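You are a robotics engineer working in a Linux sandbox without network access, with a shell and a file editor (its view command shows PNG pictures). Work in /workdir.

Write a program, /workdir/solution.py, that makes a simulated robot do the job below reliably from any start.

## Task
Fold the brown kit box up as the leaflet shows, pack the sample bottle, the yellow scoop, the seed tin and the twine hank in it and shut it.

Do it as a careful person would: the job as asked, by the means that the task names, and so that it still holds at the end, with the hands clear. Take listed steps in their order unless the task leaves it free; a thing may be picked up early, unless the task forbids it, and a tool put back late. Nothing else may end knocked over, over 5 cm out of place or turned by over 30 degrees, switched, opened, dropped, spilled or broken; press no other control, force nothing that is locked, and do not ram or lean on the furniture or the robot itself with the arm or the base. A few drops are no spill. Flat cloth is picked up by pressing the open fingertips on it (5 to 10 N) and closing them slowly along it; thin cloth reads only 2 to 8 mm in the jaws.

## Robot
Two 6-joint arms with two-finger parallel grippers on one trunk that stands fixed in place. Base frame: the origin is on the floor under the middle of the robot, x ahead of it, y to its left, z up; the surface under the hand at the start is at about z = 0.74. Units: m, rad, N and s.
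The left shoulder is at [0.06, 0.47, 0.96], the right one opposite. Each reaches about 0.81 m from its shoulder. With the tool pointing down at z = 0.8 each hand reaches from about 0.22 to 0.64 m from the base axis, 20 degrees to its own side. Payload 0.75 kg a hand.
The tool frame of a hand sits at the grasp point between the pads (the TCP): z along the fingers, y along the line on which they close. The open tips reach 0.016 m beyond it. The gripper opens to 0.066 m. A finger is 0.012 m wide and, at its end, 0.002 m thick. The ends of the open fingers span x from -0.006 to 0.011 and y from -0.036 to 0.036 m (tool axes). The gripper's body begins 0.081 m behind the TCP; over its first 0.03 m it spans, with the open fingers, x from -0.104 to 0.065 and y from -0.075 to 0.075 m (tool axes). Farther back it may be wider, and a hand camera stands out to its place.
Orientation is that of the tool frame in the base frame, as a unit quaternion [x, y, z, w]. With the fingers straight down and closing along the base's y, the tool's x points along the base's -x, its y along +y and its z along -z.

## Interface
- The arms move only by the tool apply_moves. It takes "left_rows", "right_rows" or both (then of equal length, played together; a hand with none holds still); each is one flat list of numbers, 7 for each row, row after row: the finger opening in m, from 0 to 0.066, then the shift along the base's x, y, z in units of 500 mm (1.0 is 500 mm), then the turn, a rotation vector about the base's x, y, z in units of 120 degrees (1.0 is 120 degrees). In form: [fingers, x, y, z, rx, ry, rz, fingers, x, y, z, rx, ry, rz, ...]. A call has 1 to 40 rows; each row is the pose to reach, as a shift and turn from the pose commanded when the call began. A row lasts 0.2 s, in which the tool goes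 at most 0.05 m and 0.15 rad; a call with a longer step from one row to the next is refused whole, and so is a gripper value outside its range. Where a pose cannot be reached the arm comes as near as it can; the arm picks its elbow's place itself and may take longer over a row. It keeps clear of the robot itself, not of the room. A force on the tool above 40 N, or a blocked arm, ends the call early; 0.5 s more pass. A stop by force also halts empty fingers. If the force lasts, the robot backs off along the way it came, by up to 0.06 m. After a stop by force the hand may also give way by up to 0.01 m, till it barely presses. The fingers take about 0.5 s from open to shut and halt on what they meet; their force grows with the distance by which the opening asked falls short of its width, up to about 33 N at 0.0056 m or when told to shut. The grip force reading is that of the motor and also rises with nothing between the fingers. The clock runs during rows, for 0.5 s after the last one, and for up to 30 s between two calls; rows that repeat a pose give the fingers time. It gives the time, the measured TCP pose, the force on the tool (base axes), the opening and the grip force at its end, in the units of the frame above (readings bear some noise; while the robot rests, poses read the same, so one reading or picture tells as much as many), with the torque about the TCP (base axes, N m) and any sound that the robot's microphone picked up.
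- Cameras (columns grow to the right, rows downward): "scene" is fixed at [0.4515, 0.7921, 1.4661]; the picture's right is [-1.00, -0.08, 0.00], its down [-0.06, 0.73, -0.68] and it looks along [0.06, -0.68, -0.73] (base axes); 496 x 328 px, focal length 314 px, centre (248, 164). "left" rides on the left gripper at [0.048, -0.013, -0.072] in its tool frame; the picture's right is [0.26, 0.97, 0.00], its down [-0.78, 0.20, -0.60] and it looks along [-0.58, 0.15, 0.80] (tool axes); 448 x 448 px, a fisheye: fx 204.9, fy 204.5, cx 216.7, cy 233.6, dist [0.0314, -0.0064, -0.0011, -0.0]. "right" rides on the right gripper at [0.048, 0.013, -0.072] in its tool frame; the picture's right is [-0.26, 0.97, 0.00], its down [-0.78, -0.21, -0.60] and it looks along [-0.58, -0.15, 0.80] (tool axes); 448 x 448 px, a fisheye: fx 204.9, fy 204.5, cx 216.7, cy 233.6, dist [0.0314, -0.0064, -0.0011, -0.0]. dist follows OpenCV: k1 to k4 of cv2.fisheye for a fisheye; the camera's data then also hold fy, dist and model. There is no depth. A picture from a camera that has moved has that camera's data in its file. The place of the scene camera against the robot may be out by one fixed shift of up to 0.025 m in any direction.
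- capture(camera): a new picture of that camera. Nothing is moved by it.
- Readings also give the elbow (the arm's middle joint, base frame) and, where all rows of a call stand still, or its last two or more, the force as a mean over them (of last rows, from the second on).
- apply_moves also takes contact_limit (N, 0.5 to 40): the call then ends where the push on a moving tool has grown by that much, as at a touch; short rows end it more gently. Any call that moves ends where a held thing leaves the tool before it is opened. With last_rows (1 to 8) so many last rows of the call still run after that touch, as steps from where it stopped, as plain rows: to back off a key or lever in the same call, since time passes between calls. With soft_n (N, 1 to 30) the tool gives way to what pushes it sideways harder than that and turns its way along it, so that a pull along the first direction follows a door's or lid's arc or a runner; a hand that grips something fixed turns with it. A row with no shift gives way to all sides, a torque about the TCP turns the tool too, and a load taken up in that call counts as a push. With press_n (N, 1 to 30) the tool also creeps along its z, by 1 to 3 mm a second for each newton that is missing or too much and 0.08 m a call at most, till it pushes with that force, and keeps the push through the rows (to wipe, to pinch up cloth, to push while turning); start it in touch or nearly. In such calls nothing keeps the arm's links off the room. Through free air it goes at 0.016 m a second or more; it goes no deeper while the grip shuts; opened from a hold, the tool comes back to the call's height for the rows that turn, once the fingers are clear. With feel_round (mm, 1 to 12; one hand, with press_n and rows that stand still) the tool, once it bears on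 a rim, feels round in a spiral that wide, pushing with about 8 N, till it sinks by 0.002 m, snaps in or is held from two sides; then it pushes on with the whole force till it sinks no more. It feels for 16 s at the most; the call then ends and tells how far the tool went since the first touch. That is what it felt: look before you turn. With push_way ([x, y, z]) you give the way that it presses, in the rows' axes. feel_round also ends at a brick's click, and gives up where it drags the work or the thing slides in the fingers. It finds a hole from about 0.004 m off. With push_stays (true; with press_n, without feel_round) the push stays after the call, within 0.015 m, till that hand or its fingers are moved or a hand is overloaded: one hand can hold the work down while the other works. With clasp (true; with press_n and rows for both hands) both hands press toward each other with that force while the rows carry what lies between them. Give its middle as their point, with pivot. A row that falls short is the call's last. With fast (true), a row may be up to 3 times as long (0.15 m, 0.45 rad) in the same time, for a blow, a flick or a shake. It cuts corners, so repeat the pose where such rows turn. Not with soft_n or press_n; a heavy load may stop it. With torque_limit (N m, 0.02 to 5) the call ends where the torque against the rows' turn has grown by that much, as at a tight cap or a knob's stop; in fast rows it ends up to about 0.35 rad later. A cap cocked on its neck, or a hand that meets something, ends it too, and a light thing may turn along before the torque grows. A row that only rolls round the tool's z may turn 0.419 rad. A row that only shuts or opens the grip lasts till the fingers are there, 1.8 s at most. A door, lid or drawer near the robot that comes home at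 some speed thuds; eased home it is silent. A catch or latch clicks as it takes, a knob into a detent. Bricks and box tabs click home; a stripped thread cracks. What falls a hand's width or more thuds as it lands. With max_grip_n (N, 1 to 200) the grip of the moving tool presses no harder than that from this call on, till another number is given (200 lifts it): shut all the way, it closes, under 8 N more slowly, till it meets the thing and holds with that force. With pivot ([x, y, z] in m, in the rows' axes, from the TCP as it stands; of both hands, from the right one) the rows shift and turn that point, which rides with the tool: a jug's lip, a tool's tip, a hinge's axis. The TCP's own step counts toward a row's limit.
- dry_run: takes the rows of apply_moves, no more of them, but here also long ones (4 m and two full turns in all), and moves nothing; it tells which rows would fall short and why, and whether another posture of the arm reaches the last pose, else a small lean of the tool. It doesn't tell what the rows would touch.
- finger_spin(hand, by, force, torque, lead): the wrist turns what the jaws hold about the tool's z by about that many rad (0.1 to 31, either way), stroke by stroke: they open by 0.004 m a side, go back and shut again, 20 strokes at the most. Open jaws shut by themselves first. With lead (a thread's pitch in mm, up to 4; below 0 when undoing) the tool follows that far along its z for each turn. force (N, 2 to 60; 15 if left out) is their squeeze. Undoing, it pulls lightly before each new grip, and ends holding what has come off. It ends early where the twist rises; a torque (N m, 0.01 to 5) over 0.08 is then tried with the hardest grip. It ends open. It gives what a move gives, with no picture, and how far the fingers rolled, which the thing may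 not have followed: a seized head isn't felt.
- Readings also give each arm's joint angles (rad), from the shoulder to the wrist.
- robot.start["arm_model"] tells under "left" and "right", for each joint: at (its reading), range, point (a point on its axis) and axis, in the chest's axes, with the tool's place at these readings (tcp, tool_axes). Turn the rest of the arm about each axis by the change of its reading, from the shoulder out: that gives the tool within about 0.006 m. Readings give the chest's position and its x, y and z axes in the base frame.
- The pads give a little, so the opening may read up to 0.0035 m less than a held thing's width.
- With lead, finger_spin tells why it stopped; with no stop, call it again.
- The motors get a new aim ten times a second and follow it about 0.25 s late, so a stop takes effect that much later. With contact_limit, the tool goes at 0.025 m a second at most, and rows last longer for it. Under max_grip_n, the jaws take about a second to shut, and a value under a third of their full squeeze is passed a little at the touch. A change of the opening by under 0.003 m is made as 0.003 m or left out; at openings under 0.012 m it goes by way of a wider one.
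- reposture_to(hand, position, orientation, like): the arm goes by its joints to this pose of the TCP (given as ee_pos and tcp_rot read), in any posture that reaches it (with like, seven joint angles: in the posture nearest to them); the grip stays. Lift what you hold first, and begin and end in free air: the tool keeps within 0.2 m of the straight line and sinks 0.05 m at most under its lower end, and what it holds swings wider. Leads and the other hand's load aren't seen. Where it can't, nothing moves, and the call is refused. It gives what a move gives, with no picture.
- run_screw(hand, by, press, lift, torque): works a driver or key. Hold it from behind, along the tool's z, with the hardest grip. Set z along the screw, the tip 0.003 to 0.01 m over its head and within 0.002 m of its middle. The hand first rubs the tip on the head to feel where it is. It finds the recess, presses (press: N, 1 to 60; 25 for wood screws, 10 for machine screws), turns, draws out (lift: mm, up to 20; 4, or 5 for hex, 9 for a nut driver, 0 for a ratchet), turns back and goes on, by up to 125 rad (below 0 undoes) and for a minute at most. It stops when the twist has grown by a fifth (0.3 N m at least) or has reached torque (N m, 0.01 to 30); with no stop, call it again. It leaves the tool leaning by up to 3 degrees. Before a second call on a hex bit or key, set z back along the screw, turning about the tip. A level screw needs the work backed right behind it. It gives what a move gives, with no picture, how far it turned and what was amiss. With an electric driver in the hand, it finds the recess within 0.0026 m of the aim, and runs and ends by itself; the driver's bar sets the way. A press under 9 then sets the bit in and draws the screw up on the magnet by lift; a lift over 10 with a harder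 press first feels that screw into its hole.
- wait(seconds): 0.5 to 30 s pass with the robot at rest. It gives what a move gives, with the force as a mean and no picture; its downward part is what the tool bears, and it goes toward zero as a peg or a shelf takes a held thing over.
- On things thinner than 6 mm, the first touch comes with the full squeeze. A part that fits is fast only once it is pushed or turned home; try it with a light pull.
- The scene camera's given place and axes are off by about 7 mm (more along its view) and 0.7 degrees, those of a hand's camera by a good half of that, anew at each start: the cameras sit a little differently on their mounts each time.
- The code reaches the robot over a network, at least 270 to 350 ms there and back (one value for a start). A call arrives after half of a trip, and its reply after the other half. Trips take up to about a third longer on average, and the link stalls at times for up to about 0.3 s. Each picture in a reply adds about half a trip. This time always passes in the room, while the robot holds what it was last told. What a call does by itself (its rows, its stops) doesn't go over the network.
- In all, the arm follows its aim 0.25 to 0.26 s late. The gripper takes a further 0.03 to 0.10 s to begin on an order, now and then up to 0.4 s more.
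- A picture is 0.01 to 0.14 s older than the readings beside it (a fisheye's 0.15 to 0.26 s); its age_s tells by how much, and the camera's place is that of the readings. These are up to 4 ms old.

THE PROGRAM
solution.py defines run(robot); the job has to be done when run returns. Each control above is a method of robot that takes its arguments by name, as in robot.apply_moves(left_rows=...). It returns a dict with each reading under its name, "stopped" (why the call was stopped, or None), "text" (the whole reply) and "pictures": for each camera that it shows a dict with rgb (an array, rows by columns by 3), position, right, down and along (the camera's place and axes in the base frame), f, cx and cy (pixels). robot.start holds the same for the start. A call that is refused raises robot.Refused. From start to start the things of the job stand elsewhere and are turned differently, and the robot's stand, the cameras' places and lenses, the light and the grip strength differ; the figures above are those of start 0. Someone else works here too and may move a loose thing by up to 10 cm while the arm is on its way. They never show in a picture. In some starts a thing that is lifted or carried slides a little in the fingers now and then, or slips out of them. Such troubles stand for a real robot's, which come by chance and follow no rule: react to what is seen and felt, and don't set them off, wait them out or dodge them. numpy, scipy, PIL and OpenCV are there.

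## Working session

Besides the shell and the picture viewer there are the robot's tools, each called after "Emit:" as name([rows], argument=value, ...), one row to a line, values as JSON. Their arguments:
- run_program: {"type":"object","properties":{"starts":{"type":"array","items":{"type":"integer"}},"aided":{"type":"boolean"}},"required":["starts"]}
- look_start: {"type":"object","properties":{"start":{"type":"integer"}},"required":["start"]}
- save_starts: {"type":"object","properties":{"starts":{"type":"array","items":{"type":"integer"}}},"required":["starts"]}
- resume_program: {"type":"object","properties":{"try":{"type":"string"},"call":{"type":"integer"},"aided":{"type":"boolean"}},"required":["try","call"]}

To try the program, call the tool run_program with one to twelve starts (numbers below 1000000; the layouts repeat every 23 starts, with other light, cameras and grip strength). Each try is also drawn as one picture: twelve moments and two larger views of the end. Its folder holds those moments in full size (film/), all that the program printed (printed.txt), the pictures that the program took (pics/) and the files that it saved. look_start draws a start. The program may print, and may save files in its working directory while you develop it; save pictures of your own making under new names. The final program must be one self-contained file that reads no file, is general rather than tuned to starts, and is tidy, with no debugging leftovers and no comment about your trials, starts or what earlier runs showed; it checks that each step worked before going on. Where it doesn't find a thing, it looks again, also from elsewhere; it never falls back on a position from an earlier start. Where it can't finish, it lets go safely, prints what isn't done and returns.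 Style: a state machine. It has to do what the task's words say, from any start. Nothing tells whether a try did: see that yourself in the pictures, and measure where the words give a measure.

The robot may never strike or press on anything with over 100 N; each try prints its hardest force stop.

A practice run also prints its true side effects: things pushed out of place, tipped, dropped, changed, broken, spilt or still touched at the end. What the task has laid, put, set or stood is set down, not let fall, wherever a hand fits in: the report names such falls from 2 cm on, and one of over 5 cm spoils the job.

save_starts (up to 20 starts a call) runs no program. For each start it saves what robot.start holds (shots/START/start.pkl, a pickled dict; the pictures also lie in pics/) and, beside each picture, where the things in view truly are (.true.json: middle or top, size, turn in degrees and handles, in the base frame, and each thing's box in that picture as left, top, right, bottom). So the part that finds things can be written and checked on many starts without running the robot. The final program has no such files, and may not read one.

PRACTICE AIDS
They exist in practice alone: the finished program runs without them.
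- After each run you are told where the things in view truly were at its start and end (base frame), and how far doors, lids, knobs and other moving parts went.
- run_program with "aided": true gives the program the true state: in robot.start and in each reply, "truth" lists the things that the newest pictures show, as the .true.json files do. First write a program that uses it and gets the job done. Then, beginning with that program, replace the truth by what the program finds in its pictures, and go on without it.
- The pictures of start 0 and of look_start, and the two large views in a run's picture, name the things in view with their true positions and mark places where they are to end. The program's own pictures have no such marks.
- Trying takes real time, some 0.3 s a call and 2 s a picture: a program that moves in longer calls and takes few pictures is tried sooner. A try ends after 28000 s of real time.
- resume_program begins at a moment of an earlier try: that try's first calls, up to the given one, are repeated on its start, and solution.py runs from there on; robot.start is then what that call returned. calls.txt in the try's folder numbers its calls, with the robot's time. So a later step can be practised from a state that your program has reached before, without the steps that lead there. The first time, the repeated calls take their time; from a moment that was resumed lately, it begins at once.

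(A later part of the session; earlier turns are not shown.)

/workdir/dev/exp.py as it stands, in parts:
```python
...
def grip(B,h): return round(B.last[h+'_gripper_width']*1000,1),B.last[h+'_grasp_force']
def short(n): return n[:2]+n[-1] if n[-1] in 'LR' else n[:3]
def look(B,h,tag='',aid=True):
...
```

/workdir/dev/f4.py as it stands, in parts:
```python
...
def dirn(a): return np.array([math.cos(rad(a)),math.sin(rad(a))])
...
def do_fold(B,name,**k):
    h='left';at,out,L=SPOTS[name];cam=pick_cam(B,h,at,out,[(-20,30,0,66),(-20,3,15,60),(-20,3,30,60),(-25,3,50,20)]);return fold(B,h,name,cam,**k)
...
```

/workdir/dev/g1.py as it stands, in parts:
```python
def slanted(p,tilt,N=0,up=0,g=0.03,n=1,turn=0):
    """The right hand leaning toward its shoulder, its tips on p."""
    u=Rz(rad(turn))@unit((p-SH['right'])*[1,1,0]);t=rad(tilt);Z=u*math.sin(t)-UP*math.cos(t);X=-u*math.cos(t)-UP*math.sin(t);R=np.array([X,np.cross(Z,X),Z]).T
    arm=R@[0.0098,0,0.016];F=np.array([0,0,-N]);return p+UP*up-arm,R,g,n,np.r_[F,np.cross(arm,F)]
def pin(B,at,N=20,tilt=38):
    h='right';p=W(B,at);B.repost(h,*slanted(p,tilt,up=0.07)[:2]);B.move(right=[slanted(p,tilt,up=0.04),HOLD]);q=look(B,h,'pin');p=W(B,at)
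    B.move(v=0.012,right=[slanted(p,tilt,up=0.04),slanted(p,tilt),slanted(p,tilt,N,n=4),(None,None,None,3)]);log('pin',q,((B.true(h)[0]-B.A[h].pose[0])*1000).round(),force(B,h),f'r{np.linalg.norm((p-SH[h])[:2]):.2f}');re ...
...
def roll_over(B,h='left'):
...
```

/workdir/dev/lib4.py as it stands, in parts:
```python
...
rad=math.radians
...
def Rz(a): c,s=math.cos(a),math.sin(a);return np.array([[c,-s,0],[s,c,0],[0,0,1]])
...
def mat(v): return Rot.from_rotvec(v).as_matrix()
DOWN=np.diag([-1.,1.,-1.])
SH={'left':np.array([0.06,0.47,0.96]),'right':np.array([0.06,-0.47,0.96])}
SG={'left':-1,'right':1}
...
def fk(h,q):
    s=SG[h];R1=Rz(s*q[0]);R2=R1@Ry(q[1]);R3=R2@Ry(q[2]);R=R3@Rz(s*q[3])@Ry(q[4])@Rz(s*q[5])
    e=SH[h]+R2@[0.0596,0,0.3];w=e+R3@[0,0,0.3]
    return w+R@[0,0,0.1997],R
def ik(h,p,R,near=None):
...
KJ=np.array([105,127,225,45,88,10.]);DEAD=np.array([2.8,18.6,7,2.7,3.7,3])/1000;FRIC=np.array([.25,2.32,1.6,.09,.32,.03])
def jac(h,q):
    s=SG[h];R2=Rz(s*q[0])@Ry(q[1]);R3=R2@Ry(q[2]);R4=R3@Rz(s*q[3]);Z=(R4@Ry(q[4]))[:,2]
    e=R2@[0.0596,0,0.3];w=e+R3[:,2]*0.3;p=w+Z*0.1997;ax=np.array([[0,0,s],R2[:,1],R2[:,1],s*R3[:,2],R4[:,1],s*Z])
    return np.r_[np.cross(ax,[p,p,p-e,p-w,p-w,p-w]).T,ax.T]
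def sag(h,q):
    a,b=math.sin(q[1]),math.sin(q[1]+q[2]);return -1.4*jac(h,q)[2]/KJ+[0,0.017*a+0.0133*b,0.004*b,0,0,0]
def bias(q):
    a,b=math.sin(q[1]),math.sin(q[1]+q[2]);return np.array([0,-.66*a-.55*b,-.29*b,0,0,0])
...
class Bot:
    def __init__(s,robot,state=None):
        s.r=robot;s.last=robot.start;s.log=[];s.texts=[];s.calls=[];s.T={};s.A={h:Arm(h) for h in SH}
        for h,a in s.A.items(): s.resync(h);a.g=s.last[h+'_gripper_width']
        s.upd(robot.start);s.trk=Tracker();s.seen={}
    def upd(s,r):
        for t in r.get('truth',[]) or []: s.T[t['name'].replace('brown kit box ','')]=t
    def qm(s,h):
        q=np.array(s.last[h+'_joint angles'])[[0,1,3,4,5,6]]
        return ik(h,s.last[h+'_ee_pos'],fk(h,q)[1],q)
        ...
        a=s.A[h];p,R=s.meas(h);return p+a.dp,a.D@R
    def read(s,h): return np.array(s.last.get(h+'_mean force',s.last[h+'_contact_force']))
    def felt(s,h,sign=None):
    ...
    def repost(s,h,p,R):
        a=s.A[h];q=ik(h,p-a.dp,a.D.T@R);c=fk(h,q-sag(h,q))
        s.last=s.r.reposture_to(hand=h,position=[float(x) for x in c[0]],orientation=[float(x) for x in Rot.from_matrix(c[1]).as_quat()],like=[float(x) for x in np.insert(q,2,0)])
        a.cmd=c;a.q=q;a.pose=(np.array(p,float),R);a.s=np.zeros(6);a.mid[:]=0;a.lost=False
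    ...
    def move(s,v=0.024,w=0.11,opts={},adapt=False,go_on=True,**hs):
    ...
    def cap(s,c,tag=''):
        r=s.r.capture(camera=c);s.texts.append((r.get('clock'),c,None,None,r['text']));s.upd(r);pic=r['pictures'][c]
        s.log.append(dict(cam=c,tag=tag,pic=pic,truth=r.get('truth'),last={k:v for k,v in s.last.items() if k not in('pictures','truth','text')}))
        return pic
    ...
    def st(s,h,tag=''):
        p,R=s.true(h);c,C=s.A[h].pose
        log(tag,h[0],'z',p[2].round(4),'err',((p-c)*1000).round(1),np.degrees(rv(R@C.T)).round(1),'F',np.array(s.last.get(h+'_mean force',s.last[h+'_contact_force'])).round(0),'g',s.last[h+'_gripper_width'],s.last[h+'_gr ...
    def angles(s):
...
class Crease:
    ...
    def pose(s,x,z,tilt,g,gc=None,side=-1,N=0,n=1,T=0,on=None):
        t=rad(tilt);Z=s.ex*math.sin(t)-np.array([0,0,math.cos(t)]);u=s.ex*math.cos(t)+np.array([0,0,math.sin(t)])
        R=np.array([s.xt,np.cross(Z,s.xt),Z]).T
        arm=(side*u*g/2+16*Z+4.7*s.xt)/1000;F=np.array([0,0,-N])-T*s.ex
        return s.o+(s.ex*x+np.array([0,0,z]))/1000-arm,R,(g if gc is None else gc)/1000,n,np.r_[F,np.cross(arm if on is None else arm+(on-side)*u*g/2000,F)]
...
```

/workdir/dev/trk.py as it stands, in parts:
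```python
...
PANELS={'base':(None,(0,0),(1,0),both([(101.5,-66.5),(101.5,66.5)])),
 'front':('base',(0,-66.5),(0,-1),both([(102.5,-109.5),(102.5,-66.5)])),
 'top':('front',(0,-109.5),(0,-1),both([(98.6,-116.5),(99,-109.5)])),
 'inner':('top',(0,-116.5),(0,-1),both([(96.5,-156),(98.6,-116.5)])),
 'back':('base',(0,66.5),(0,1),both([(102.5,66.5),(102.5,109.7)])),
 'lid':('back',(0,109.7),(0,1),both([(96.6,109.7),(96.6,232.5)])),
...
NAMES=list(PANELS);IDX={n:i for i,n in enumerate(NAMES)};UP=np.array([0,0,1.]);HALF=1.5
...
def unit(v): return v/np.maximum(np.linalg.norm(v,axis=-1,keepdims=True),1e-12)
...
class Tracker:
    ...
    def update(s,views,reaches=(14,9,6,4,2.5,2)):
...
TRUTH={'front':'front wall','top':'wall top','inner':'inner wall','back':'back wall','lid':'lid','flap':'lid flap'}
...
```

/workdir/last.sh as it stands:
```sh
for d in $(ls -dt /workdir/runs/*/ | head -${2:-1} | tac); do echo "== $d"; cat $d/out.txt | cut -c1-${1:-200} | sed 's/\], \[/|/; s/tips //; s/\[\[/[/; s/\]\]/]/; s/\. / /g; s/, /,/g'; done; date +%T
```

```bash
cd /workdir && mkdir -p fk && cat > dev/fake.py <<'EOF'
# local replica of the box and the arms; exec'd after lib4.py and trk.py
import mujoco
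from scipy.spatial import ConvexHull
CLEN={'front':205,'top':198,'inner':197,'back':205,'lid':193,'flap':180,'side':126.6,'fear':38.5,'bear':38.5,'wing':113}
def fake_xml(mu,mut):
    f=lambda a:' '.join(f'{x:.6g}' for x in np.ravel(a));mesh=''
    def panel(n):
        nonlocal mesh
        parent,at,o,pts=PANELS[n];at=np.array(at,float);P=np.array(pts,float)-at;pa=np.array(PANELS[parent][1],float) if parent else at
        if n[:4] in('base','fron','top','back','lid','side'):
            g=f'<geom name="{n}" type="box" size="{f(np.r_[np.ptp(P,axis=0)/2,1.5]/1000)}" pos="{f(np.r_[(P.max(0)+P.min(0))/2,0]/1000)}"/>'
        else:
            mesh+=f'<mesh name="{n}" vertex="{f([np.r_[p,z]/1000 for p in P for z in (-1.5,1.5)])}"/>';g=f'<geom name="{n}" type="mesh" mesh="{n}"/>'
        j=f'<joint name="{n}" axis="{o[1]} {-o[0]} 0" armature="6e-5" damping="0.004" solreffriction="0.004 1" solimpfriction="0.99 0.999 0.001"/>' if parent else '<freejoint name="base"/>'
        return f'<body name="{n}" pos="{f(np.r_[at-pa,0]/1000)}">{j}{g}'+''.join(panel(c) for c in NAMES if PANELS[c][0]==n)+'</body>'
    box=panel('base');arms=act=eq=''
    for k in (1,-1):
        v=[(x,y*k,16) for x in(-.4,9.8) for y in (0,2)]+[(x,2.9*k,-39) for x in(-20,30)]+[(x,25*k,-44) for x in(-8,17)]+[(x,y*k,-70) for x in(-15,25) for y in (8,30)]
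        mesh+=f'<mesh name="fin{k}" vertex="{f(np.array(v)/1000)}"/>'
    for h in SH:
        s=SG[h];ax=[(0,0,s),(0,1,0),(0,1,0),(0,0,s),(0,1,0),(0,0,s)];pos=[SH[h],(0,0,0),(.0596,0,.3),(0,0,.3),(0,0,0),(0,0,0)];a=''
        for i in range(6):
            a+=f'<body pos="{f(pos[i])}" gravcomp="1"><inertial pos="0 0 .05" mass=".3" diaginertia=".001 .001 .001"/><joint name="{h}{i}" axis="{f(ax[i])}" armature="{KJ[i]*0.002}" damping="{KJ[i]*0.1}" frictionloss="{FRIC[i]}" solimpfriction="0.99 0.999 0.001"/>'
            act+=f'<position name="{h}{i}" joint="{h}{i}" kp="{KJ[i]}"/>'
        a+=f'<body name="{h}" pos="0 0 .1997" gravcomp="1"><geom name="{h}body" type="box" size=".0845 .075 .02" pos="-.0195 0 -.101" mass=".01" contype="2" conaffinity="1"/>'
        for k in (1,-1):
            a+=f'<body gravcomp="1"><joint name="{h}f{k}" type="slide" axis="0 {k} 0" armature="1" damping="200" range="0 .033" solreflimit="0.004 1"/><geom name="{h}f{k}" type="mesh" mesh="fin{k}" mass=".05" contype="2" conaffinity="1" priority="1" friction="{mut}"/></body>'
            act+=f'<position name="{h}f{k}" joint="{h}f{k}" kp="6600" forcerange="-33 33"/>'
        eq+=f'<joint joint1="{h}f1" joint2="{h}f-1" solref="0.004 1" solimp="0.99 0.999 0.001"/>';arms+=a+'</body>'*7
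    return f'''<mujoco><compiler angle="radian"/><option timestep="0.002" integrator="implicitfast" cone="elliptic" impratio="10" iterations="30" tolerance="1e-7"/>
<default><geom density="170" friction="{mu}" solref="0.004 1" solimp="0.98 0.995 0.001"/></default><asset>{mesh}</asset>
<worldbody><geom name="table" type="plane" size="2 2 .1" pos="0 0 .74"/>{box}{arms}</worldbody><equality>{eq}</equality><actuator>{act}</actuator></mujoco>'''
class Fake:
    def __init__(s,c=(0.44,0.35),yaw=156,sets={},mu=0.55,mut=0.55,M=2.0,grip=30,hands={},seed=0,film=0):
        s.m=m=mujoco.MjModel.from_xml_string(fake_xml(mu,mut));s.d=d=mujoco.MjData(m);s.rng=np.random.default_rng(seed);s.gs=grip;s.cap=200;s.film=film;s.frames=[];s.next=0
        s.J=np.array([m.joint(n).id for n in NAMES[1:]]);s.Q=m.jnt_qposadr[s.J];s.V=m.jnt_dofadr[s.J];s.M0=np.array([CLEN[n.rstrip('LR')]*M/1000 for n in NAMES[1:]])
        s.rest=np.array([sets.get(n,sets.get(n.rstrip('LR'),0.)) for n in NAMES[1:]],float);d.qpos[s.Q]=np.radians(s.rest);m.dof_frictionloss[s.V]=0.07*s.M0
        d.qpos[:7]=[c[0],c[1],0.7415,math.cos(rad(yaw/2)),0,0,math.sin(rad(yaw/2))];s.A={};s.hard=0;s.stops=0;s.clicked=False;s.peak=s.rest.copy()
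        for h in SH:
            p,R=hands.get(h,(np.array([0.38,0.25*-SG[h],0.95]),DOWN));q=ik(h,p,R);i=m.joint(h+'0');a=m.actuator(h+'0').id
            s.A[h]=dict(q=slice(i.qposadr[0],i.qposadr[0]+6),f=i.qposadr[0]+6,a=a,qc=q-sag(h,q),g=0.066);A=s.A[h];A['cmd']=fk(h,A['qc'])
            d.qpos[A['q']]=q;d.qpos[A['f']:A['f']+2]=0.033
        s.run(0.5);s.start=s.reply()
    def creases(s):
        th=np.degrees(s.d.qpos[s.Q]);s.peak=np.maximum(s.peak,th);s.rest=np.minimum(np.maximum(s.rest,np.minimum(0.58*th-6.5,th-11.2)),th+13)
        span=np.where(th>s.rest,np.maximum((s.rest+6.5)/0.58-s.rest,11.2),np.maximum(((s.rest+6.5)/0.58-s.rest)*0.6,13))
        s.m.jnt_stiffness[s.J]=s.M0/np.radians(span);s.m.qpos_spring[s.Q]=np.radians(s.rest)
        if s.clicked:
            for n in('front','top','inner'): s.m.jnt_stiffness[s.J[IDX[n]-1]]=4;s.m.qpos_spring[s.Q[IDX[n]-1]]=math.pi/2
        else:
            t=s.tab()
            if t[0]<-57.5 and t[0]>-62 and t[1]<4.5 and abs(th[IDX['front']-1]-90)<10: s.clicked=True
    def tab(s):
        b,i=s.d.body('base'),s.d.body('inner');return b.xmat.reshape(3,3)[:,1:].T@(i.xpos+i.xmat.reshape(3,3)@[0,-.042,0]-b.xpos)*1000+[0,1.5]
    def wrench(s,h):
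        A=s.A[h];q=s.d.qpos[A['q']];return np.linalg.solve(jac(h,q).T,-KJ*(s.d.ctrl[A['a']:A['a']+6]-q)-bias(q))
    def run(s,T,to={},watch=False):
        n=max(1,round(T/0.02));d=s.d;st={h:s.A[h]['qc']+sag(h,s.A[h]['qc']) for h in SH};en={h:to[h]+sag(h,to[h]) if h in to else st[h] for h in SH}
        for i in range(1,n+1):
            for h,A in s.A.items():
                d.ctrl[A['a']:A['a']+6]=st[h]+(en[h]-st[h])*i/n;d.ctrl[A['a']+6:A['a']+8]=A['g']/2
                F=min(s.gs,A.get('cap',200));s.m.actuator_forcerange[A['a']+6:A['a']+8]=[-F,33]
            for k in (0,1): s.creases();mujoco.mj_step(s.m,d,5)
            if s.film and d.time>=s.next: s.next=d.time+s.film;s.snap()
        for h in to: s.A[h]['qc']=to[h]
        return watch and max(np.linalg.norm(s.wrench(h)[:3]) for h in to)>40
    def angles(s): return dict(zip(NAMES[1:],np.degrees(s.d.qpos[s.Q])))
    def reply(s,stop=None):
        d=s.d;r=dict(clock=round(d.time,1),stopped=stop,text='stopped '+stop if stop else 'clock')
        for h,A in s.A.items():
            q=d.qpos[A['q']].copy();p,R=fk(h,q);w=s.wrench(h)
            r.update({h+'_ee_pos':p,h+'_joint angles':np.insert(q,2,0),h+'_contact_force':w[:3],h+'_moment':w[3:]+np.cross(0.1997*R[:,2],w[:3]),h+'_gripper_width':round(float(d.qpos[A['f']]*2),4),h+'_grasp_force':round(float(max(0,-d.actuator_force[A['a']+6])),1)})
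        R=d.body('base').xmat.reshape(3,3)
        r['truth']=[dict(name='brown kit box',centre=list(d.qpos[:3]),yaw=math.degrees(math.atan2(R[1,0],R[0,0])),tilt=round(math.degrees(math.acos(min(1,R[2,2])))))]+[dict(name=TRUTH[n],now=round(float(a),1)) for n,a in s.angles().items()]
        r['pictures']={c:None for c in('left','right','scene')};return r
    def capture(s,camera): s.run(0.2);return s.reply()
    def wait(s,seconds): s.run(seconds);return s.reply()
    def reposture_to(s,hand,position,orientation,like=None):
        R=Rot.from_quat(orientation).as_matrix();q=ik(hand,position,R);s.run(1.5,{hand:q});s.A[hand]['cmd']=(np.array(position),R);s.run(0.5);return s.reply()
    def apply_moves(s,left_rows=None,right_rows=None,max_grip_n=None,**k):
        rows={h:np.reshape(x,(-1,7)) for h,x in (('left',left_rows),('right',right_rows)) if x is not None};base={h:s.A[h]['cmd'] for h in rows};stop=None
        for i in range(len(next(iter(rows.values())))):
            to={}
            for h,x in rows.items():
                A=s.A[h];A['cmd']=(base[h][0]+x[i,1:4]*0.5,mat(x[i,4:]*rad(120))@base[h][1]);q=ik(h,*A['cmd'],A['qc']);to[h]=A['qc'] if q is None else q
                if max_grip_n: A['cap']=max_grip_n
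                dg=x[i,0]-A['g']
                if abs(dg)>=0.0015: A['g']+=np.sign(dg)*max(abs(dg),0.003)
            if s.run(0.2,to,True):
                stop=f'in row {i+1}: the force on the tool passed its limit';s.stops+=1
                for h in rows: A=s.A[h];q=s.d.qpos[A['q']].copy();A['qc']=q-sag(h,q);A['cmd']=fk(h,A['qc'])
                break
        s.run(0.5);return s.reply(stop)
    def contacts(s,least=0.8):
        out={};f=np.zeros(6)
        for i,c in enumerate(s.d.contact):
            mujoco.mj_contactForce(s.m,s.d,i,f);k='-'.join(s.m.geom(g).name.replace('left','L').replace('right','R') for g in c.geom);out[k]=out.get(k,0)+f[0]
        return ' '.join(f'{k}:{v:.0f}' for k,v in out.items() if v>least and 'table' not in k)
    def snap(s,tag=''):
        b=s.d.body('base');s.frames.append((tag or f'{s.d.time:.1f}',s.d.geom_xpos.copy(),s.d.geom_xmat.copy(),b.xpos.copy(),b.xmat.copy()))
    def sheet(s,views,W=6,S=260,frames=None,name='v/f.png'):
        m=s.m;shapes={}
        for g in range(1,m.ngeom):
            if m.geom(g).name.endswith('body'): continue
            if m.geom_type[g]==6: V=np.array([(x,y,z) for x in(-1,1) for y in(-1,1) for z in(-1,1)])*m.geom_size[g]
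            else: k=m.geom_dataid[g];V=m.mesh_vert[m.mesh_vertadr[k]:m.mesh_vertadr[k]+m.mesh_vertnum[k]].astype(float)
            shapes[g]=(V,ConvexHull(V))
        ims=[];yy,xx=np.mgrid[:S,:S]
        for tag,P,Rm,c,Rb in (frames or s.frames):
            for at,az,el,span in views:
                Rb=Rb.reshape(3,3);y=math.atan2(Rb[1,0],Rb[0,0]);o=np.r_[c[:2],.74]+Rz(y)@np.array(at)/1000;e=Rz(y+rad(az))@[math.cos(rad(el)),0,math.sin(rad(el))];r=unit(np.cross(UP,e));C=np.array([r,-np.cross(e,r),e])
                im=np.full((S,S,3),235,np.uint8);Z=np.full((S,S),-1e9);ID=np.zeros((S,S),np.int32)
                for g,(V,H) in shapes.items():
                    R=C@Rm[g].reshape(3,3);X=(V@R.T+C@(P[g]-o))*1000*S/span+[S/2,S/2,0];n=m.geom(g).name
                    col=np.array((90,90,90) if n[:4] in('left','righ') else {'fear':(60,190,60),'bear':(60,190,60),'top':(40,40,230),'inne':(230,140,60),'wing':(200,60,200),'flap':(40,200,220)}.get(n[:4],(90,140,190)))
                    for t,eqn in zip(H.simplices,H.equations):
                        N=R@eqn[:3]
                        if N[2]<0.004: continue
                        mk=np.zeros((S,S),np.uint8);cv2.fillConvexPoly(mk,np.round(X[t,:2]*16).astype(np.int32),1,8,4);z=np.clip(X[t[0],2]-(N[0]*(xx-X[t[0],0])+N[1]*(yy-X[t[0],1]))/N[2],X[t,2].min(),X[t,2].max());ok=(mk>0)&(z>Z)
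                        if el==0 and n[:4] in('side',) and az in(0,180): continue
                        Z[ok]=z[ok];im[ok]=col*(0.62+0.38*abs(N@[0.35,-0.6,0.72]));ID[ok]=g
                im[(ID!=np.roll(ID,1,0))|(ID!=np.roll(ID,1,1))]//=2;cv2.putText(im,str(tag),(2,12),0,0.45,(0,0,0),1);im[-1]=0;im[:,-1]=0;ims.append(im)
        while len(ims)%W: ims.append(ims[0]*0)
        cv2.imwrite('/workdir/'+name,np.vstack([np.hstack(ims[i:i+W]) for i in range(0,len(ims),W)]))
def fake_look(B,h,tag='',aid=True):
    B.cap(h,str(tag));T=B.trk;b=B.T['brown kit box'];T.x[:3]=b['centre'][0]*1000,b['centre'][1]*1000,740;T.x[5]=b['yaw']
    for n,w in TRUTH.items(): T.x[6+IDX[n]]=B.T[w]['now']
    return 200,0.9
EOF
cat > fk/base.py <<'EOF'
import os,sys,time
os.chdir('/workdir/fk')
def load(*files):
    G={'__name__':'x'}
    for f in ('lib4','trk')+files+('fake',): exec(compile(open(f'/workdir/dev/{f}.py').read(),f,'exec'),G)
    G['look']=G['fake_look'];G['LOGF']=sys.stdout;return G
EOF
cat > fk/t1.py <<'EOF'
from base import *
globals().update(load('exp','f4','g1'));G=do_fold.__globals__;G['DETF']=sys.stdout;G['LOGF']=open(os.devnull,'w')
t=time.time();R=Fake(c=(0.439,0.337),sets=dict(side=68,fear=60,top=15,inner=67,front=40));B=Bot(R);B.said={}
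B.repost('left',np.array([0.45,0.36,0.92]),DOWN);look(B,'left');do_fold(B,'front',N=12);p=pin(B,(0,250,3),N=13);R.film=1.2;roll_over(B)
print(R.d.time,time.time()-t);R.sheet([((0,-66,45),0,0,130)],W=6,S=240)
EOF
python3 fk/t1.py
```

```text
front psi76 r0.41
  39.2 I[-24.2, 2.9] s-0 10:1,-1,12 [] -> 84 57 [17, 73, 73] (39.4, 9.5) 14:4,1,13 [-21.0, 3.9] 24 
front psi76 r0.41 39 Z>57! = 41 in 13s
pin (200, 0.9) [-0. -0. -0.] 11:-0,-0,13 r0.62
roll box 430,317,0 156 t0 fro=40.0 top=15.0 inn=67.0 siR=67.3 feR=62.9 siL=67.3 feL=62.9
0 [[-52.7, 36.7], [13.3, 37.5]] 11:10,1,3 g 66.0 1.9 box 430,317,2 155 t2 fro=71.4 top=14.7 inn=66.3 bac=1.6 siR=66.4 feR=81.3 siL=66.4 feL=81.3 
a [[-43.4, 60.8], [-7.8, 39.4]] 5:1,0,-1 g 41.5 0.5 box 428,314,33 156 t12 fro=43.1 top=14.9 inn=66.6 bac=1.8 lid=4.3 fla=5.5 siR=66.1 feR=64.4 siL=66.1 feL=64.4 
b [[-32.8, 25.7], [-0.2, 19.7]] 8:4,-2,2 g 33.2 4.7 box 428,316,17 156 t9 fro=62.9 bac=1.9 lid=7.0 siR=64.9 feR=76.3 siL=64.9 feL=76.3 
c [[-28.7, 15.7], [0.5, 13.8]] 5:1,-2,3 g 29.3 30.0 box 428,317,9 156 t5 fro=76.0 top=7.9 inn=58.0 lid=3.5 siR=65.0 feR=83.1 siL=65.0 feL=83.1 
d [[-2.2, 9.0], [7.6, 9.5]] 6:5,0,2 g 9.8 19.8 box 428,317,3 156 t2 fro=78.3 top=9.4 inn=28.4 bac=1.8 siR=65.2 feR=84.2 siL=65.2 feL=84.2 
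e [[-2.2, 5.0], [5.2, 5.4]] 5:3,-1,3 g 7.4 22.0 box 428,317,1 156 t0 fro=83.0 top=6.6 inn=24.8 feR=86.5 feL=86.5 
free  9:1,2,-0 g 23.6 0.7 box 426,314,38 156 t13 fro=47.9 top=16.1 inn=37.4 bac=1.8 lid=5.0 fla=6.4 siR=66.0 feR=67.7 siL=66.0 feL=67.7 (200, 0.9)
44.10000000000793 3.737373113632202
```

View /workdir/v/f.png

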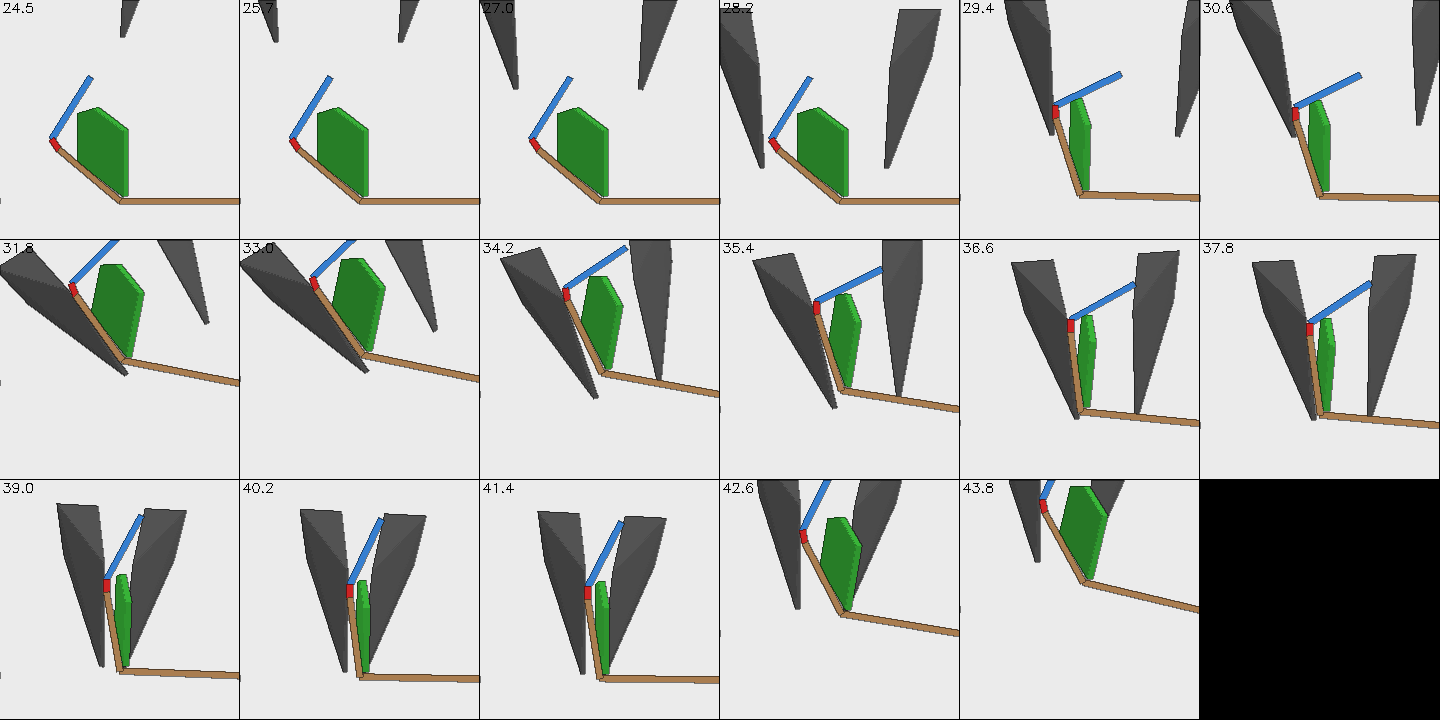

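```bash
cd /workdir && cat > fk/ro.py <<'EOF'
from base import *
globals().update(load('exp','f4','g1'));G=do_fold.__globals__;G['DETF']=open(os.devnull,'w');G['LOGF']=open(os.devnull,'w')
def setup(sets,N=16,**k):
    c=np.array([0.44,0.345,0.74]);Rb=Rz(rad(156));p=c+Rb@[0,0.25,0.003];K=Crease(c,Rb,(0,-66.5),(0,-1),(1,0))
    R=Fake(c=c,sets=sets,hands=dict(right=slanted(p,38,up=0.002)[:2],left=K.pose(10,100,-30,66)[:2]),**k);B=Bot(R);B.said={}
    B.move(right=[slanted(p,38,N,n=2)]);look(B,'left');return R,B,K
def chain(F,T,I,s):
    ridge=np.array([0,1.5])+43*dirn(F)+7*dirn(F+T);return ridge+s*dirn(F+T+I)+1.5*dirn(F+T+I-90)
def tips(K,I,O,H=0,N=0,sq=0,n=1):
    d=np.array(O,float)-I;g=np.linalg.norm(d);t=math.degrees(math.atan2(d[1],d[0]));p,R,g,n,w=K.pose(I[0],I[1],t,g,g-sq,N=N,T=H,n=n);return p,R,g,n,w
def show(R,B,K,tag):
    a=R.angles();R.snap(tag);print(tag,K.tips(B,'left'),*grip(B,'left'),' '.join(f'{short(n)}={a[n]:.0f}' for n in('front','top','inner','sideR','fearR','fearL')),f'up{R.d.qpos[2]*1000-741.5:.0f}',R.contacts(),'CLICK'*R.clicked)
def servo(B,K,I,O,f,sq=0,n=4,its=2,gain=(0.7,1.0)):
    for i in range(its):
        B.move(v=0.012,left=[tips(K,I,O,f[0],f[1],sq,n if i==0 else 1)]);m=K.tips(B,'left');f[0]+=gain[0]*(m[1][0]-O[0]);f[1]=max(0,f[1]+gain[1]*(m[0][1]-I[1]))
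if __name__=='__main__':
  frames=[]
  for T,I in ((15,67),(45,40),(78,8)):
    R,B,K=setup(dict(side=70,fear=52,top=T,inner=I,front=45));print('--',T,I);f=[0,0]
    P=chain(45,T,I,24);B.move(left=[tips(K,P+[6,6],P+[6,6]+66*dirn(-35),n=2)])
    P=chain(62,T,100-T,28);servo(B,K,P,P+60*dirn(-33),f,its=1,n=5);f=[3,3];show(R,B,K,'a')
    for F,A,zo,s,sq in ((72,100,40,29,0),(86,105,38,30,0),(88,125,33,31,2),(89,145,24,31,4),(90,165,17,31,7),(90,180,13,31,10)):
        T1=max(T,np.interp(A,[120,180],[15,90]));servo(B,K,chain(F,T1,A-T1,s),np.array([0,1.5])+(zo-1.5)/math.sin(rad(F))*dirn(F)+1.5*dirn(F-90),f,sq);show(R,B,K,f'{F},{A}')
    B.move(left=[(None,None,0.03,3)]);show(R,B,K,'open');frames+=R.frames
  R.sheet([((0,-66,40),0,0,110)],W=8,S=190,frames=frames)
EOF
python3 fk/ro.py
```

```text
(no output)
```

View /workdir/v/f.png

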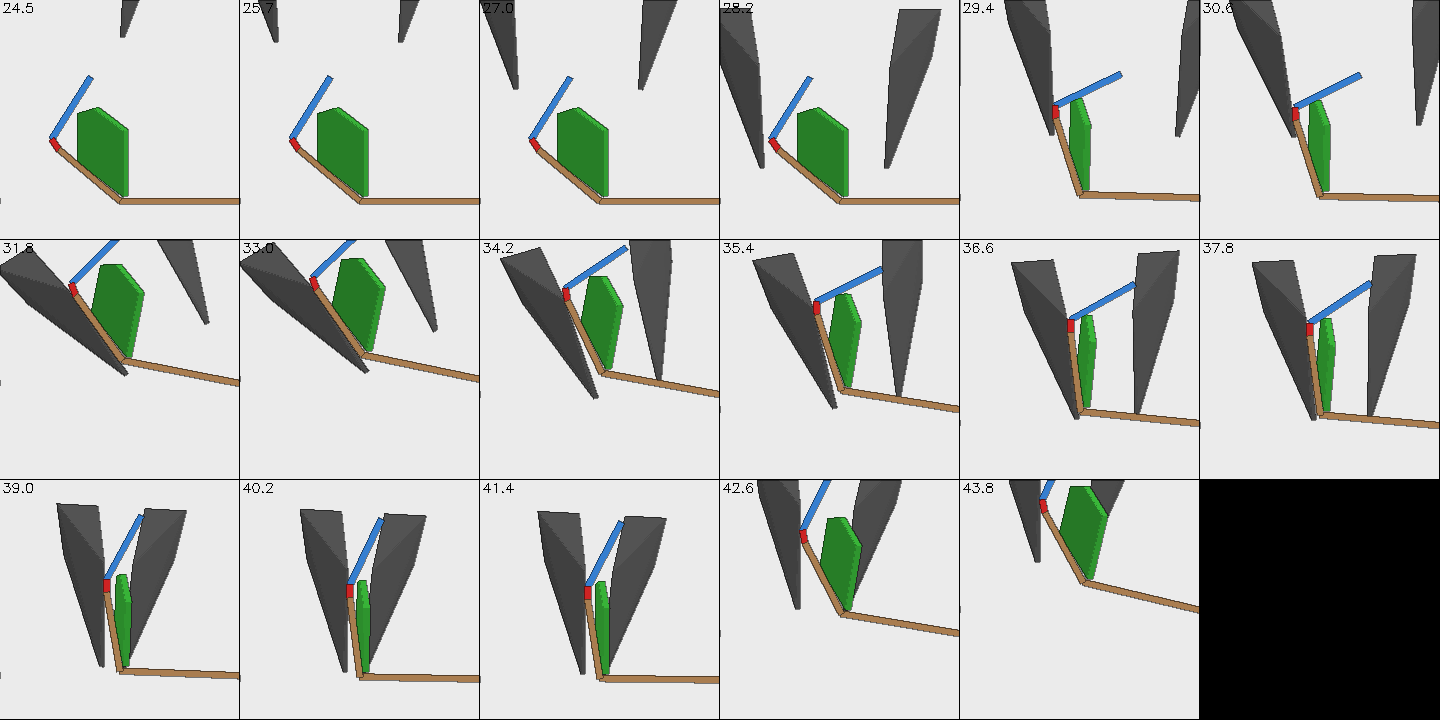

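```bash
cd /workdir && sed -i "s/G\['LOGF'\]=sys.stdout;return G/G['LOGF']=sys.stdout;return {k:v for k,v in G.items() if not k.startswith('__')}/" fk/base.py && python3 fk/ro.py
```

```text
-- 15 67
a [[-4.8, 56.1], [45.5, 23.4]] 60.0 0.0 fro=44 top=15 inn=68 siR=69 feR=68 feL=68 up0 flap-Rf1:9 flap-Rf-1:9 
72,100 [[-15.1, 54.5], [18.6, 37.0]] 37.9 17.4 fro=53 top=11 inn=66 siR=67 feR=72 feL=72 up7 front-fearR:1 front-fearL:1 front-Lf1:13 top-Lf1:8 inner-Lf-1:14 flap-Rf1:10 flap-Rf-1:10 
86,105 [[-12.7, 48.4], [21.5, 34.5]] 36.9 14.0 fro=51 top=13 inn=71 siR=67 feR=70 feL=70 up6 front-Lf1:7 top-Lf1:9 inner-Lf-1:12 flap-Rf1:10 flap-Rf-1:9 
88,125 [[-12.0, 38.0], [22.3, 28.0]] 35.8 24.6 fro=54 top=15 inn=72 siR=66 feR=72 feL=72 up2 front-Lf1:5 top-Lf1:21 inner-Lf-1:23 flap-Rf1:10 flap-Rf-1:9 
89,145 [[-13.0, 36.1], [20.9, 29.7]] 34.5 30.0 fro=58 top=15 inn=69 siR=66 feR=75 feL=75 up2 front-Lf1:1 top-Lf1:31 inner-Lf-1:27 flap-Rf1:10 flap-Rf-1:9 
90,165 [[-16.2, 33.4], [16.9, 30.6]] 33.2 30.0 fro=65 top=14 inn=65 siR=67 feR=78 feL=78 up2 front-Lf1:3 top-Lf1:30 inner-Lf-1:26 flap-Rf1:10 flap-Rf-1:9 
90,180 [[-16.0, 25.5], [15.5, 23.8]] 31.5 30.0 fro=66 top=15 inn=63 siR=68 feR=79 feL=79 up2 front-fearR:1 front-fearL:1 top-Lf1:33 inner-Lf-1:25 flap-Rf1:10 flap-Rf-1:9 
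open [[-7.0, 25.8], [23.6, 24.5]] 30.6 1.8 fro=54 top=15 inn=48 siR=68 feR=73 feL=73 up5 front-fearR:1 front-fearL:1 top-Lf1:4 flap-Rf1:10 flap-Rf-1:9 
-- 45 40
a [[-8.4, 56.0], [41.9, 23.2]] 60.0 0.0 fro=44 top=33 inn=41 siR=71 feR=69 feL=69 up0 flap-Rf1:9 flap-Rf-1:9 
72,100 [[-7.1, 47.1], [24.5, 29.1]] 36.4 3.0 fro=49 top=31 inn=39 siR=68 feR=70 feL=70 up2 front-Lf1:4 inner-Lf-1:2 flap-Rf1:9 flap-Rf-1:9 
86,105 [[-23.6, 42.6], [8.6, 27.5]] 35.6 0.4 fro=48 top=32 inn=39 siR=67 feR=69 feL=69 up17 flap-Rf1:9 flap-Rf-1:9 
88,125 [[-26.3, 35.3], [3.0, 25.1]] 31.0 1.0 fro=53 top=31 inn=39 siR=66 feR=71 feL=71 up22 front-Lf1:2 flap-Rf1:9 flap-Rf-1:9 
89,145 [[-20.9, 26.7], [3.1, 20.5]] 24.7 10.5 fro=60 top=24 inn=33 siR=65 feR=74 feL=74 up17 base-Lf-1:7 front-Lf1:10 inner-Lf-1:4 back-bearR:2 back-bearL:2 flap-Rf1:10 flap-Rf-1:9 
90,165 [[-6.0, 14.9], [8.7, 13.9]] 14.8 13.8 fro=70 top=17 inn=27 siR=65 feR=80 feL=80 up7 base-Lf-1:7 front-fearR:1 front-fearL:1 front-Lf1:9 top-Lf1:8 inner-Lf-1:6 back-bearR:1 back-bearL:1 flap-Rf1:10 flap-Rf-1:9 
90,180 [[-25.8, 6.1], [-20.8, 5.7]] 5.0 21.1 fro=81 top=7 inn=14 siR=67 feR=86 feL=86 up1 front-fearR:1 front-fearL:1 front-Lf1:25 top-Lf1:9 inner-Lf-1:7 lid-Rf1:12 lid-Rf-1:11 
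open [[-59.8, 6.9], [-27.1, 3.5]] 32.9 9.6 fro=81 top=19 inn=26 siR=67 feR=86 feL=86 up0 front-fearR:1 front-fearL:1 front-Lf1:20 lid-Rf1:11 lid-Rf-1:11 
-- 78 8
a [[-11.7, 53.8], [38.6, 21.1]] 60.0 0.0 fro=44 top=40 inn=8 siR=72 feR=70 feL=70 up0 flap-Rf1:9 flap-Rf-1:9 
72,100 [[-16.6, 43.5], [16.3, 26.0]] 37.3 0.3 fro=47 top=40 inn=8 siR=70 feR=70 feL=70 up9 flap-Rf1:9 flap-Rf-1:9 
86,105 [[-24.3, 38.9], [10.4, 25.3]] 37.3 0.6 fro=50 top=40 inn=8 siR=67 feR=70 feL=70 up15 front-Lf1:1 flap-Rf1:9 flap-Rf-1:9 
88,125 [[-20.2, 32.2], [11.8, 23.6]] 33.1 1.1 fro=54 top=40 inn=8 siR=66 feR=72 feL=72 up14 front-Lf1:2 flap-Rf1:9 flap-Rf-1:9 
89,145 [[-12.7, 22.2], [11.1, 18.4]] 24.1 2.2 fro=62 top=38 inn=7 siR=66 feR=76 feL=76 up9 front-Lf1:4 back-bearR:1 back-bearL:1 flap-Rf1:10 flap-Rf-1:9 
90,165 [[-2.1, 11.6], [10.5, 11.2]] 12.6 6.0 fro=69 top=36 inn=6 siR=68 feR=80 feL=80 up5 front-fearR:1 front-fearL:1 front-Lf1:10 front-Lf-1:2 inner-Lf-1:1 flap-Rf1:10 flap-Rf-1:9 
90,180 [[-18.4, 8.4], [-12.2, 8.0]] 6.2 24.4 fro=76 top=21 inn=4 siR=67 feR=84 feL=84 up2 front-fearR:1 front-fearL:1 front-Lf1:14 front-Lf-1:29 top-Lf1:4 inner-Lf-1:4 lid-Rf1:8 lid-Rf-1:8 
open [[-9.5, 10.2], [21.3, 9.0]] 30.9 3.1 fro=40 top=29 inn=8 siR=68 feR=63 feL=63 up0 front-Lf-1:6 lid-Rf1:9 lid-Rf-1:8 
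```

View /workdir/v/f.png

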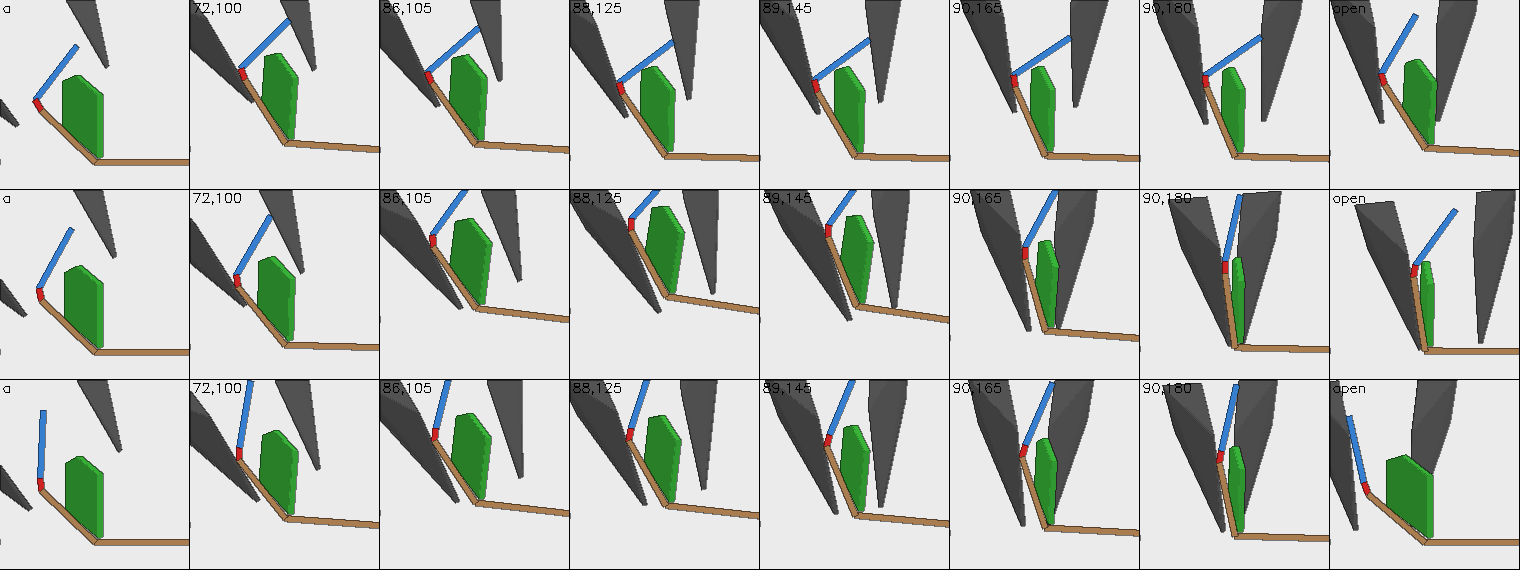

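```bash
cd /workdir && python3 - <<'EOF'
s=open('dev/fake.py').read()
s=s.replace("        s.run(0.5);s.start=s.reply()","""        goal=s.rest.copy();k=IDX['front']-1
        if goal[k]:
            d.qpos[s.Q[k]]=0
            for f in np.linspace(0,1,25): s.rest=goal.copy();s.rest[k]*=f;s.run(0.02)
        s.run(0.4);s.start=s.reply()""")
open('dev/fake.py','w').write(s)
EOF
cat > fk/ro2.py <<'EOF'
from ro import *
def outer(K,O,t,g,H=0,V=0,gc=None,n=1,at=1):
    p,R,g_,n,w=K.pose(O[0],O[1],t,g,gc,side=1,n=n);F=-K.ex*H-UP*V;q=np.array(O)-(1-at)*g*dirn(t)
    return p,R,g_,n,np.r_[F,np.cross(K.o+K.ex*q[0]/1000+UP*q[1]/1000-p,F)]
def trial(sets,verbose=True,**k):
    R,B,K=setup(sets,**k);sh=show if verbose else lambda *a:0;a=R.angles();F=a['front'];x=43*math.cos(rad(F))+max(0,7*math.cos(rad(F+a['top'])))+2
    B.move(left=[outer(K,(x+8,90),0,66),outer(K,(x+8,22),0,66)]);sh(R,B,K,'0');H,V=10,3
    B.move(v=0.008,left=[outer(K,(x,22),0,66,0,0),outer(K,(3,36),0,66,H,V,n=8)])
    def fix(O,t,g,at=1,gc=None,n=1):
        nonlocal H,V
        H+=np.clip(0.45*(87-R.angles()['front']),-3,3);m=K.tips(B,'left')[1];V+=np.clip(0.5*(m[1]-O[1]),-4,4);B.move(left=[outer(K,O,t,g,H,V,gc,at=at,n=n)])
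    fix((3,36),0,66);sh(R,B,K,'up')
    B.move(left=[outer(K,(3,37),-50,66,H,V)]);fix((3,37),-50,66);sh(R,B,K,'tilt')
    B.move(left=[outer(K,(3,37),-50,40,H,V,n=3)]);sh(R,B,K,'over')
    for A,zo,s,sq,dv,dh,at in ((90,37,32,0,4,-3,.5),(115,33,32,0,4,-1,.2),(140,25,32,3,0,1,.2),(160,18,32,6,-2,1,.3),(180,13,32,10,-2,0,.5)):
        T1=max(a['top'],np.interp(A,[120,180],[15,90]));I=chain(89,T1,A-T1,s+7*0);O=np.array([2.2,zo]);d=O-I;g=np.linalg.norm(d);t=math.degrees(math.atan2(d[1],d[0]));H+=dh;V+=dv
        B.move(v=0.008,left=[outer(K,O,t,g,H,V,g-sq,at=at,n=3)]);fix(O,t,g,at,g-sq);sh(R,B,K,f'{A} H{H:.0f} V{V:.0f}')
    B.move(left=[(None,None,0.03,3)]);sh(R,B,K,'open');return R
if __name__=='__main__':
  frames=[]
  for T,I in ((15,55),(35,30),(58,5)):
    print('--',T,I);frames+=(R:=trial(dict(side=70,fear=52,top=T,inner=I,front=45))).frames[1:-1]
  R.sheet([((0,-66,40),0,0,110)],W=8,S=190,frames=frames)
EOF
python3 fk/ro2.py | sed 's/ flap-Rf[^ ]*//g; s/ [^ ]*fearL[^ ]*//g; s/ feL=[0-9]*//'
```

```text
-- 15 55
0 [[6.3, 96.6], [65.4, 67.2]] 66.0 0.0 fro=40 top=15 inn=55 siR=64 feR=60 up0 front-fearR:1 
up [[-9.7, 78.2], [51.6, 53.9]] 66.0 0.0 fro=40 top=15 inn=55 siR=64 feR=60 up0 front-fearR:1 
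tilt [[-46.6, 105.2], [-6.9, 55.2]] 63.9 0.0 fro=82 top=23 inn=65 siR=69 feR=107 up-0 inner-fearR:7 inner-Lf1:27 
over [[-38.4, 84.6], [-15.5, 54.8]] 37.6 0.0 fro=87 top=23 inn=65 siR=71 feR=115 up-0 inner-fearR:8 inner-Lf1:25 
90 H16 V19 [[-27.9, 87.2], [0.4, 58.9]] 40.0 0.0 fro=63 top=22 inn=69 siR=71 feR=79 up-0 inner-Lf1:4 
115 H18 V27 [[-20.5, 78.8], [6.0, 58.1]] 33.6 0.0 fro=56 top=22 inn=70 siR=71 feR=76 up-0 inner-Lf1:4 
140 H22 V31 [[-14.1, 70.0], [7.3, 57.2]] 25.0 0.0 fro=54 top=22 inn=72 siR=70 feR=74 up-0 inner-Lf1:4 
160 H26 V33 [[-6.8, 63.2], [6.9, 56.9]] 15.1 1.6 fro=53 top=23 inn=73 siR=70 feR=74 up-0 inner-Lf1:3 inner-Lf-1:2 
180 H29 V35 [[-3.1, 61.3], [-1.3, 60.7]] 1.9 4.6 fro=48 top=24 inn=77 siR=71 feR=72 up-0 inner-Lf1:6 inner-Lf-1:5 
open [[-15.6, 67.2], [12.7, 57.5]] 30.0 0.0 fro=46 top=22 inn=72 siR=71 feR=70 up-0 inner-Lf1:4 
-- 35 30
0 [[6.1, 96.6], [65.2, 67.2]] 66.0 0.0 fro=40 top=35 inn=30 siR=64 feR=60 up0 front-fearR:1 
up [[-10.0, 78.2], [51.3, 53.9]] 66.0 0.0 fro=40 top=35 inn=30 siR=64 feR=60 up0 front-fearR:1 
tilt [[-46.0, 104.4], [-6.1, 54.3]] 64.1 0.0 fro=82 top=47 inn=33 siR=69 feR=106 up-0 inner-fearR:6 inner-Lf1:27 
over [[-36.2, 83.9], [-13.0, 54.1]] 37.8 0.0 fro=87 top=47 inn=34 siR=72 feR=115 up-0 inner-fearR:6 inner-Lf1:25 
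90 H16 V19 [[-22.0, 85.6], [6.3, 57.2]] 40.1 0.3 fro=63 top=44 inn=35 siR=71 feR=79 up-0 inner-Lf1:4 
115 H18 V27 [[-14.4, 78.4], [13.8, 56.5]] 35.7 0.2 fro=55 top=43 inn=36 siR=71 feR=75 up-0 inner-Lf1:3 
140 H22 V31 [[-6.8, 68.1], [14.7, 55.4]] 25.0 0.0 fro=52 top=45 inn=38 siR=70 feR=73 up-0 inner-Lf1:4 
160 H26 V33 [[1.2, 64.1], [15.9, 57.5]] 16.1 4.8 fro=45 top=47 inn=39 siR=70 feR=69 up0 inner-Lf1:6 inner-Lf-1:5 
180 H29 V35 [[2.6, 57.4], [9.3, 56.8]] 6.7 20.5 fro=38 top=55 inn=47 siR=74 feR=68 up1 inner-Lf1:24 inner-Lf-1:20 
open [[-7.0, 59.1], [23.0, 56.6]] 30.1 0.4 fro=44 top=41 inn=35 siR=72 feR=69 up0 inner-Lf1:2 
-- 58 5
0 [[5.8, 96.6], [64.9, 67.2]] 66.0 0.0 fro=40 top=58 inn=5 siR=64 feR=60 up0 front-fearR:1 
up [[-10.3, 78.2], [51.1, 53.9]] 66.0 0.0 fro=40 top=58 inn=5 siR=64 feR=60 up0 front-fearR:1 
tilt [[-43.8, 102.1], [-3.4, 52.0]] 64.4 0.0 fro=80 top=70 inn=4 siR=70 feR=105 up-0 inner-fearR:5 inner-Lf1:26 
over [[-33.3, 82.0], [-9.6, 52.0]] 38.2 0.0 fro=86 top=70 inn=5 siR=73 feR=115 up-0 inner-fearR:5 inner-Lf1:24 
90 H16 V19 [[-20.7, 83.4], [10.4, 53.6]] 43.1 0.5 fro=59 top=68 inn=6 siR=72 feR=78 up-0 inner-Lf1:3 
115 H18 V27 [[-13.7, 75.0], [16.1, 52.9]] 37.1 0.3 fro=53 top=67 inn=7 siR=72 feR=75 up-0 inner-Lf1:2 
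140 H22 V31 [[-5.2, 64.7], [17.9, 51.7]] 26.5 0.3 fro=51 top=67 inn=7 siR=71 feR=73 up-0 inner-Lf1:2 
160 H26 V33 [[6.7, 61.1], [21.8, 54.9]] 16.4 6.0 fro=42 top=69 inn=6 siR=71 feR=67 up0 inner-Lf1:7 inner-Lf-1:6 
180 H29 V35 [[30.6, 45.4], [35.9, 45.2]] 5.3 15.7 fro=17 top=79 inn=9 siR=74 feR=64 up3 inner-Lf1:20 inner-Lf-1:13 
open [[17.0, 45.9], [47.0, 44.7]] 30.0 0.0 fro=29 top=61 inn=5 siR=74 feR=64 up0 
```

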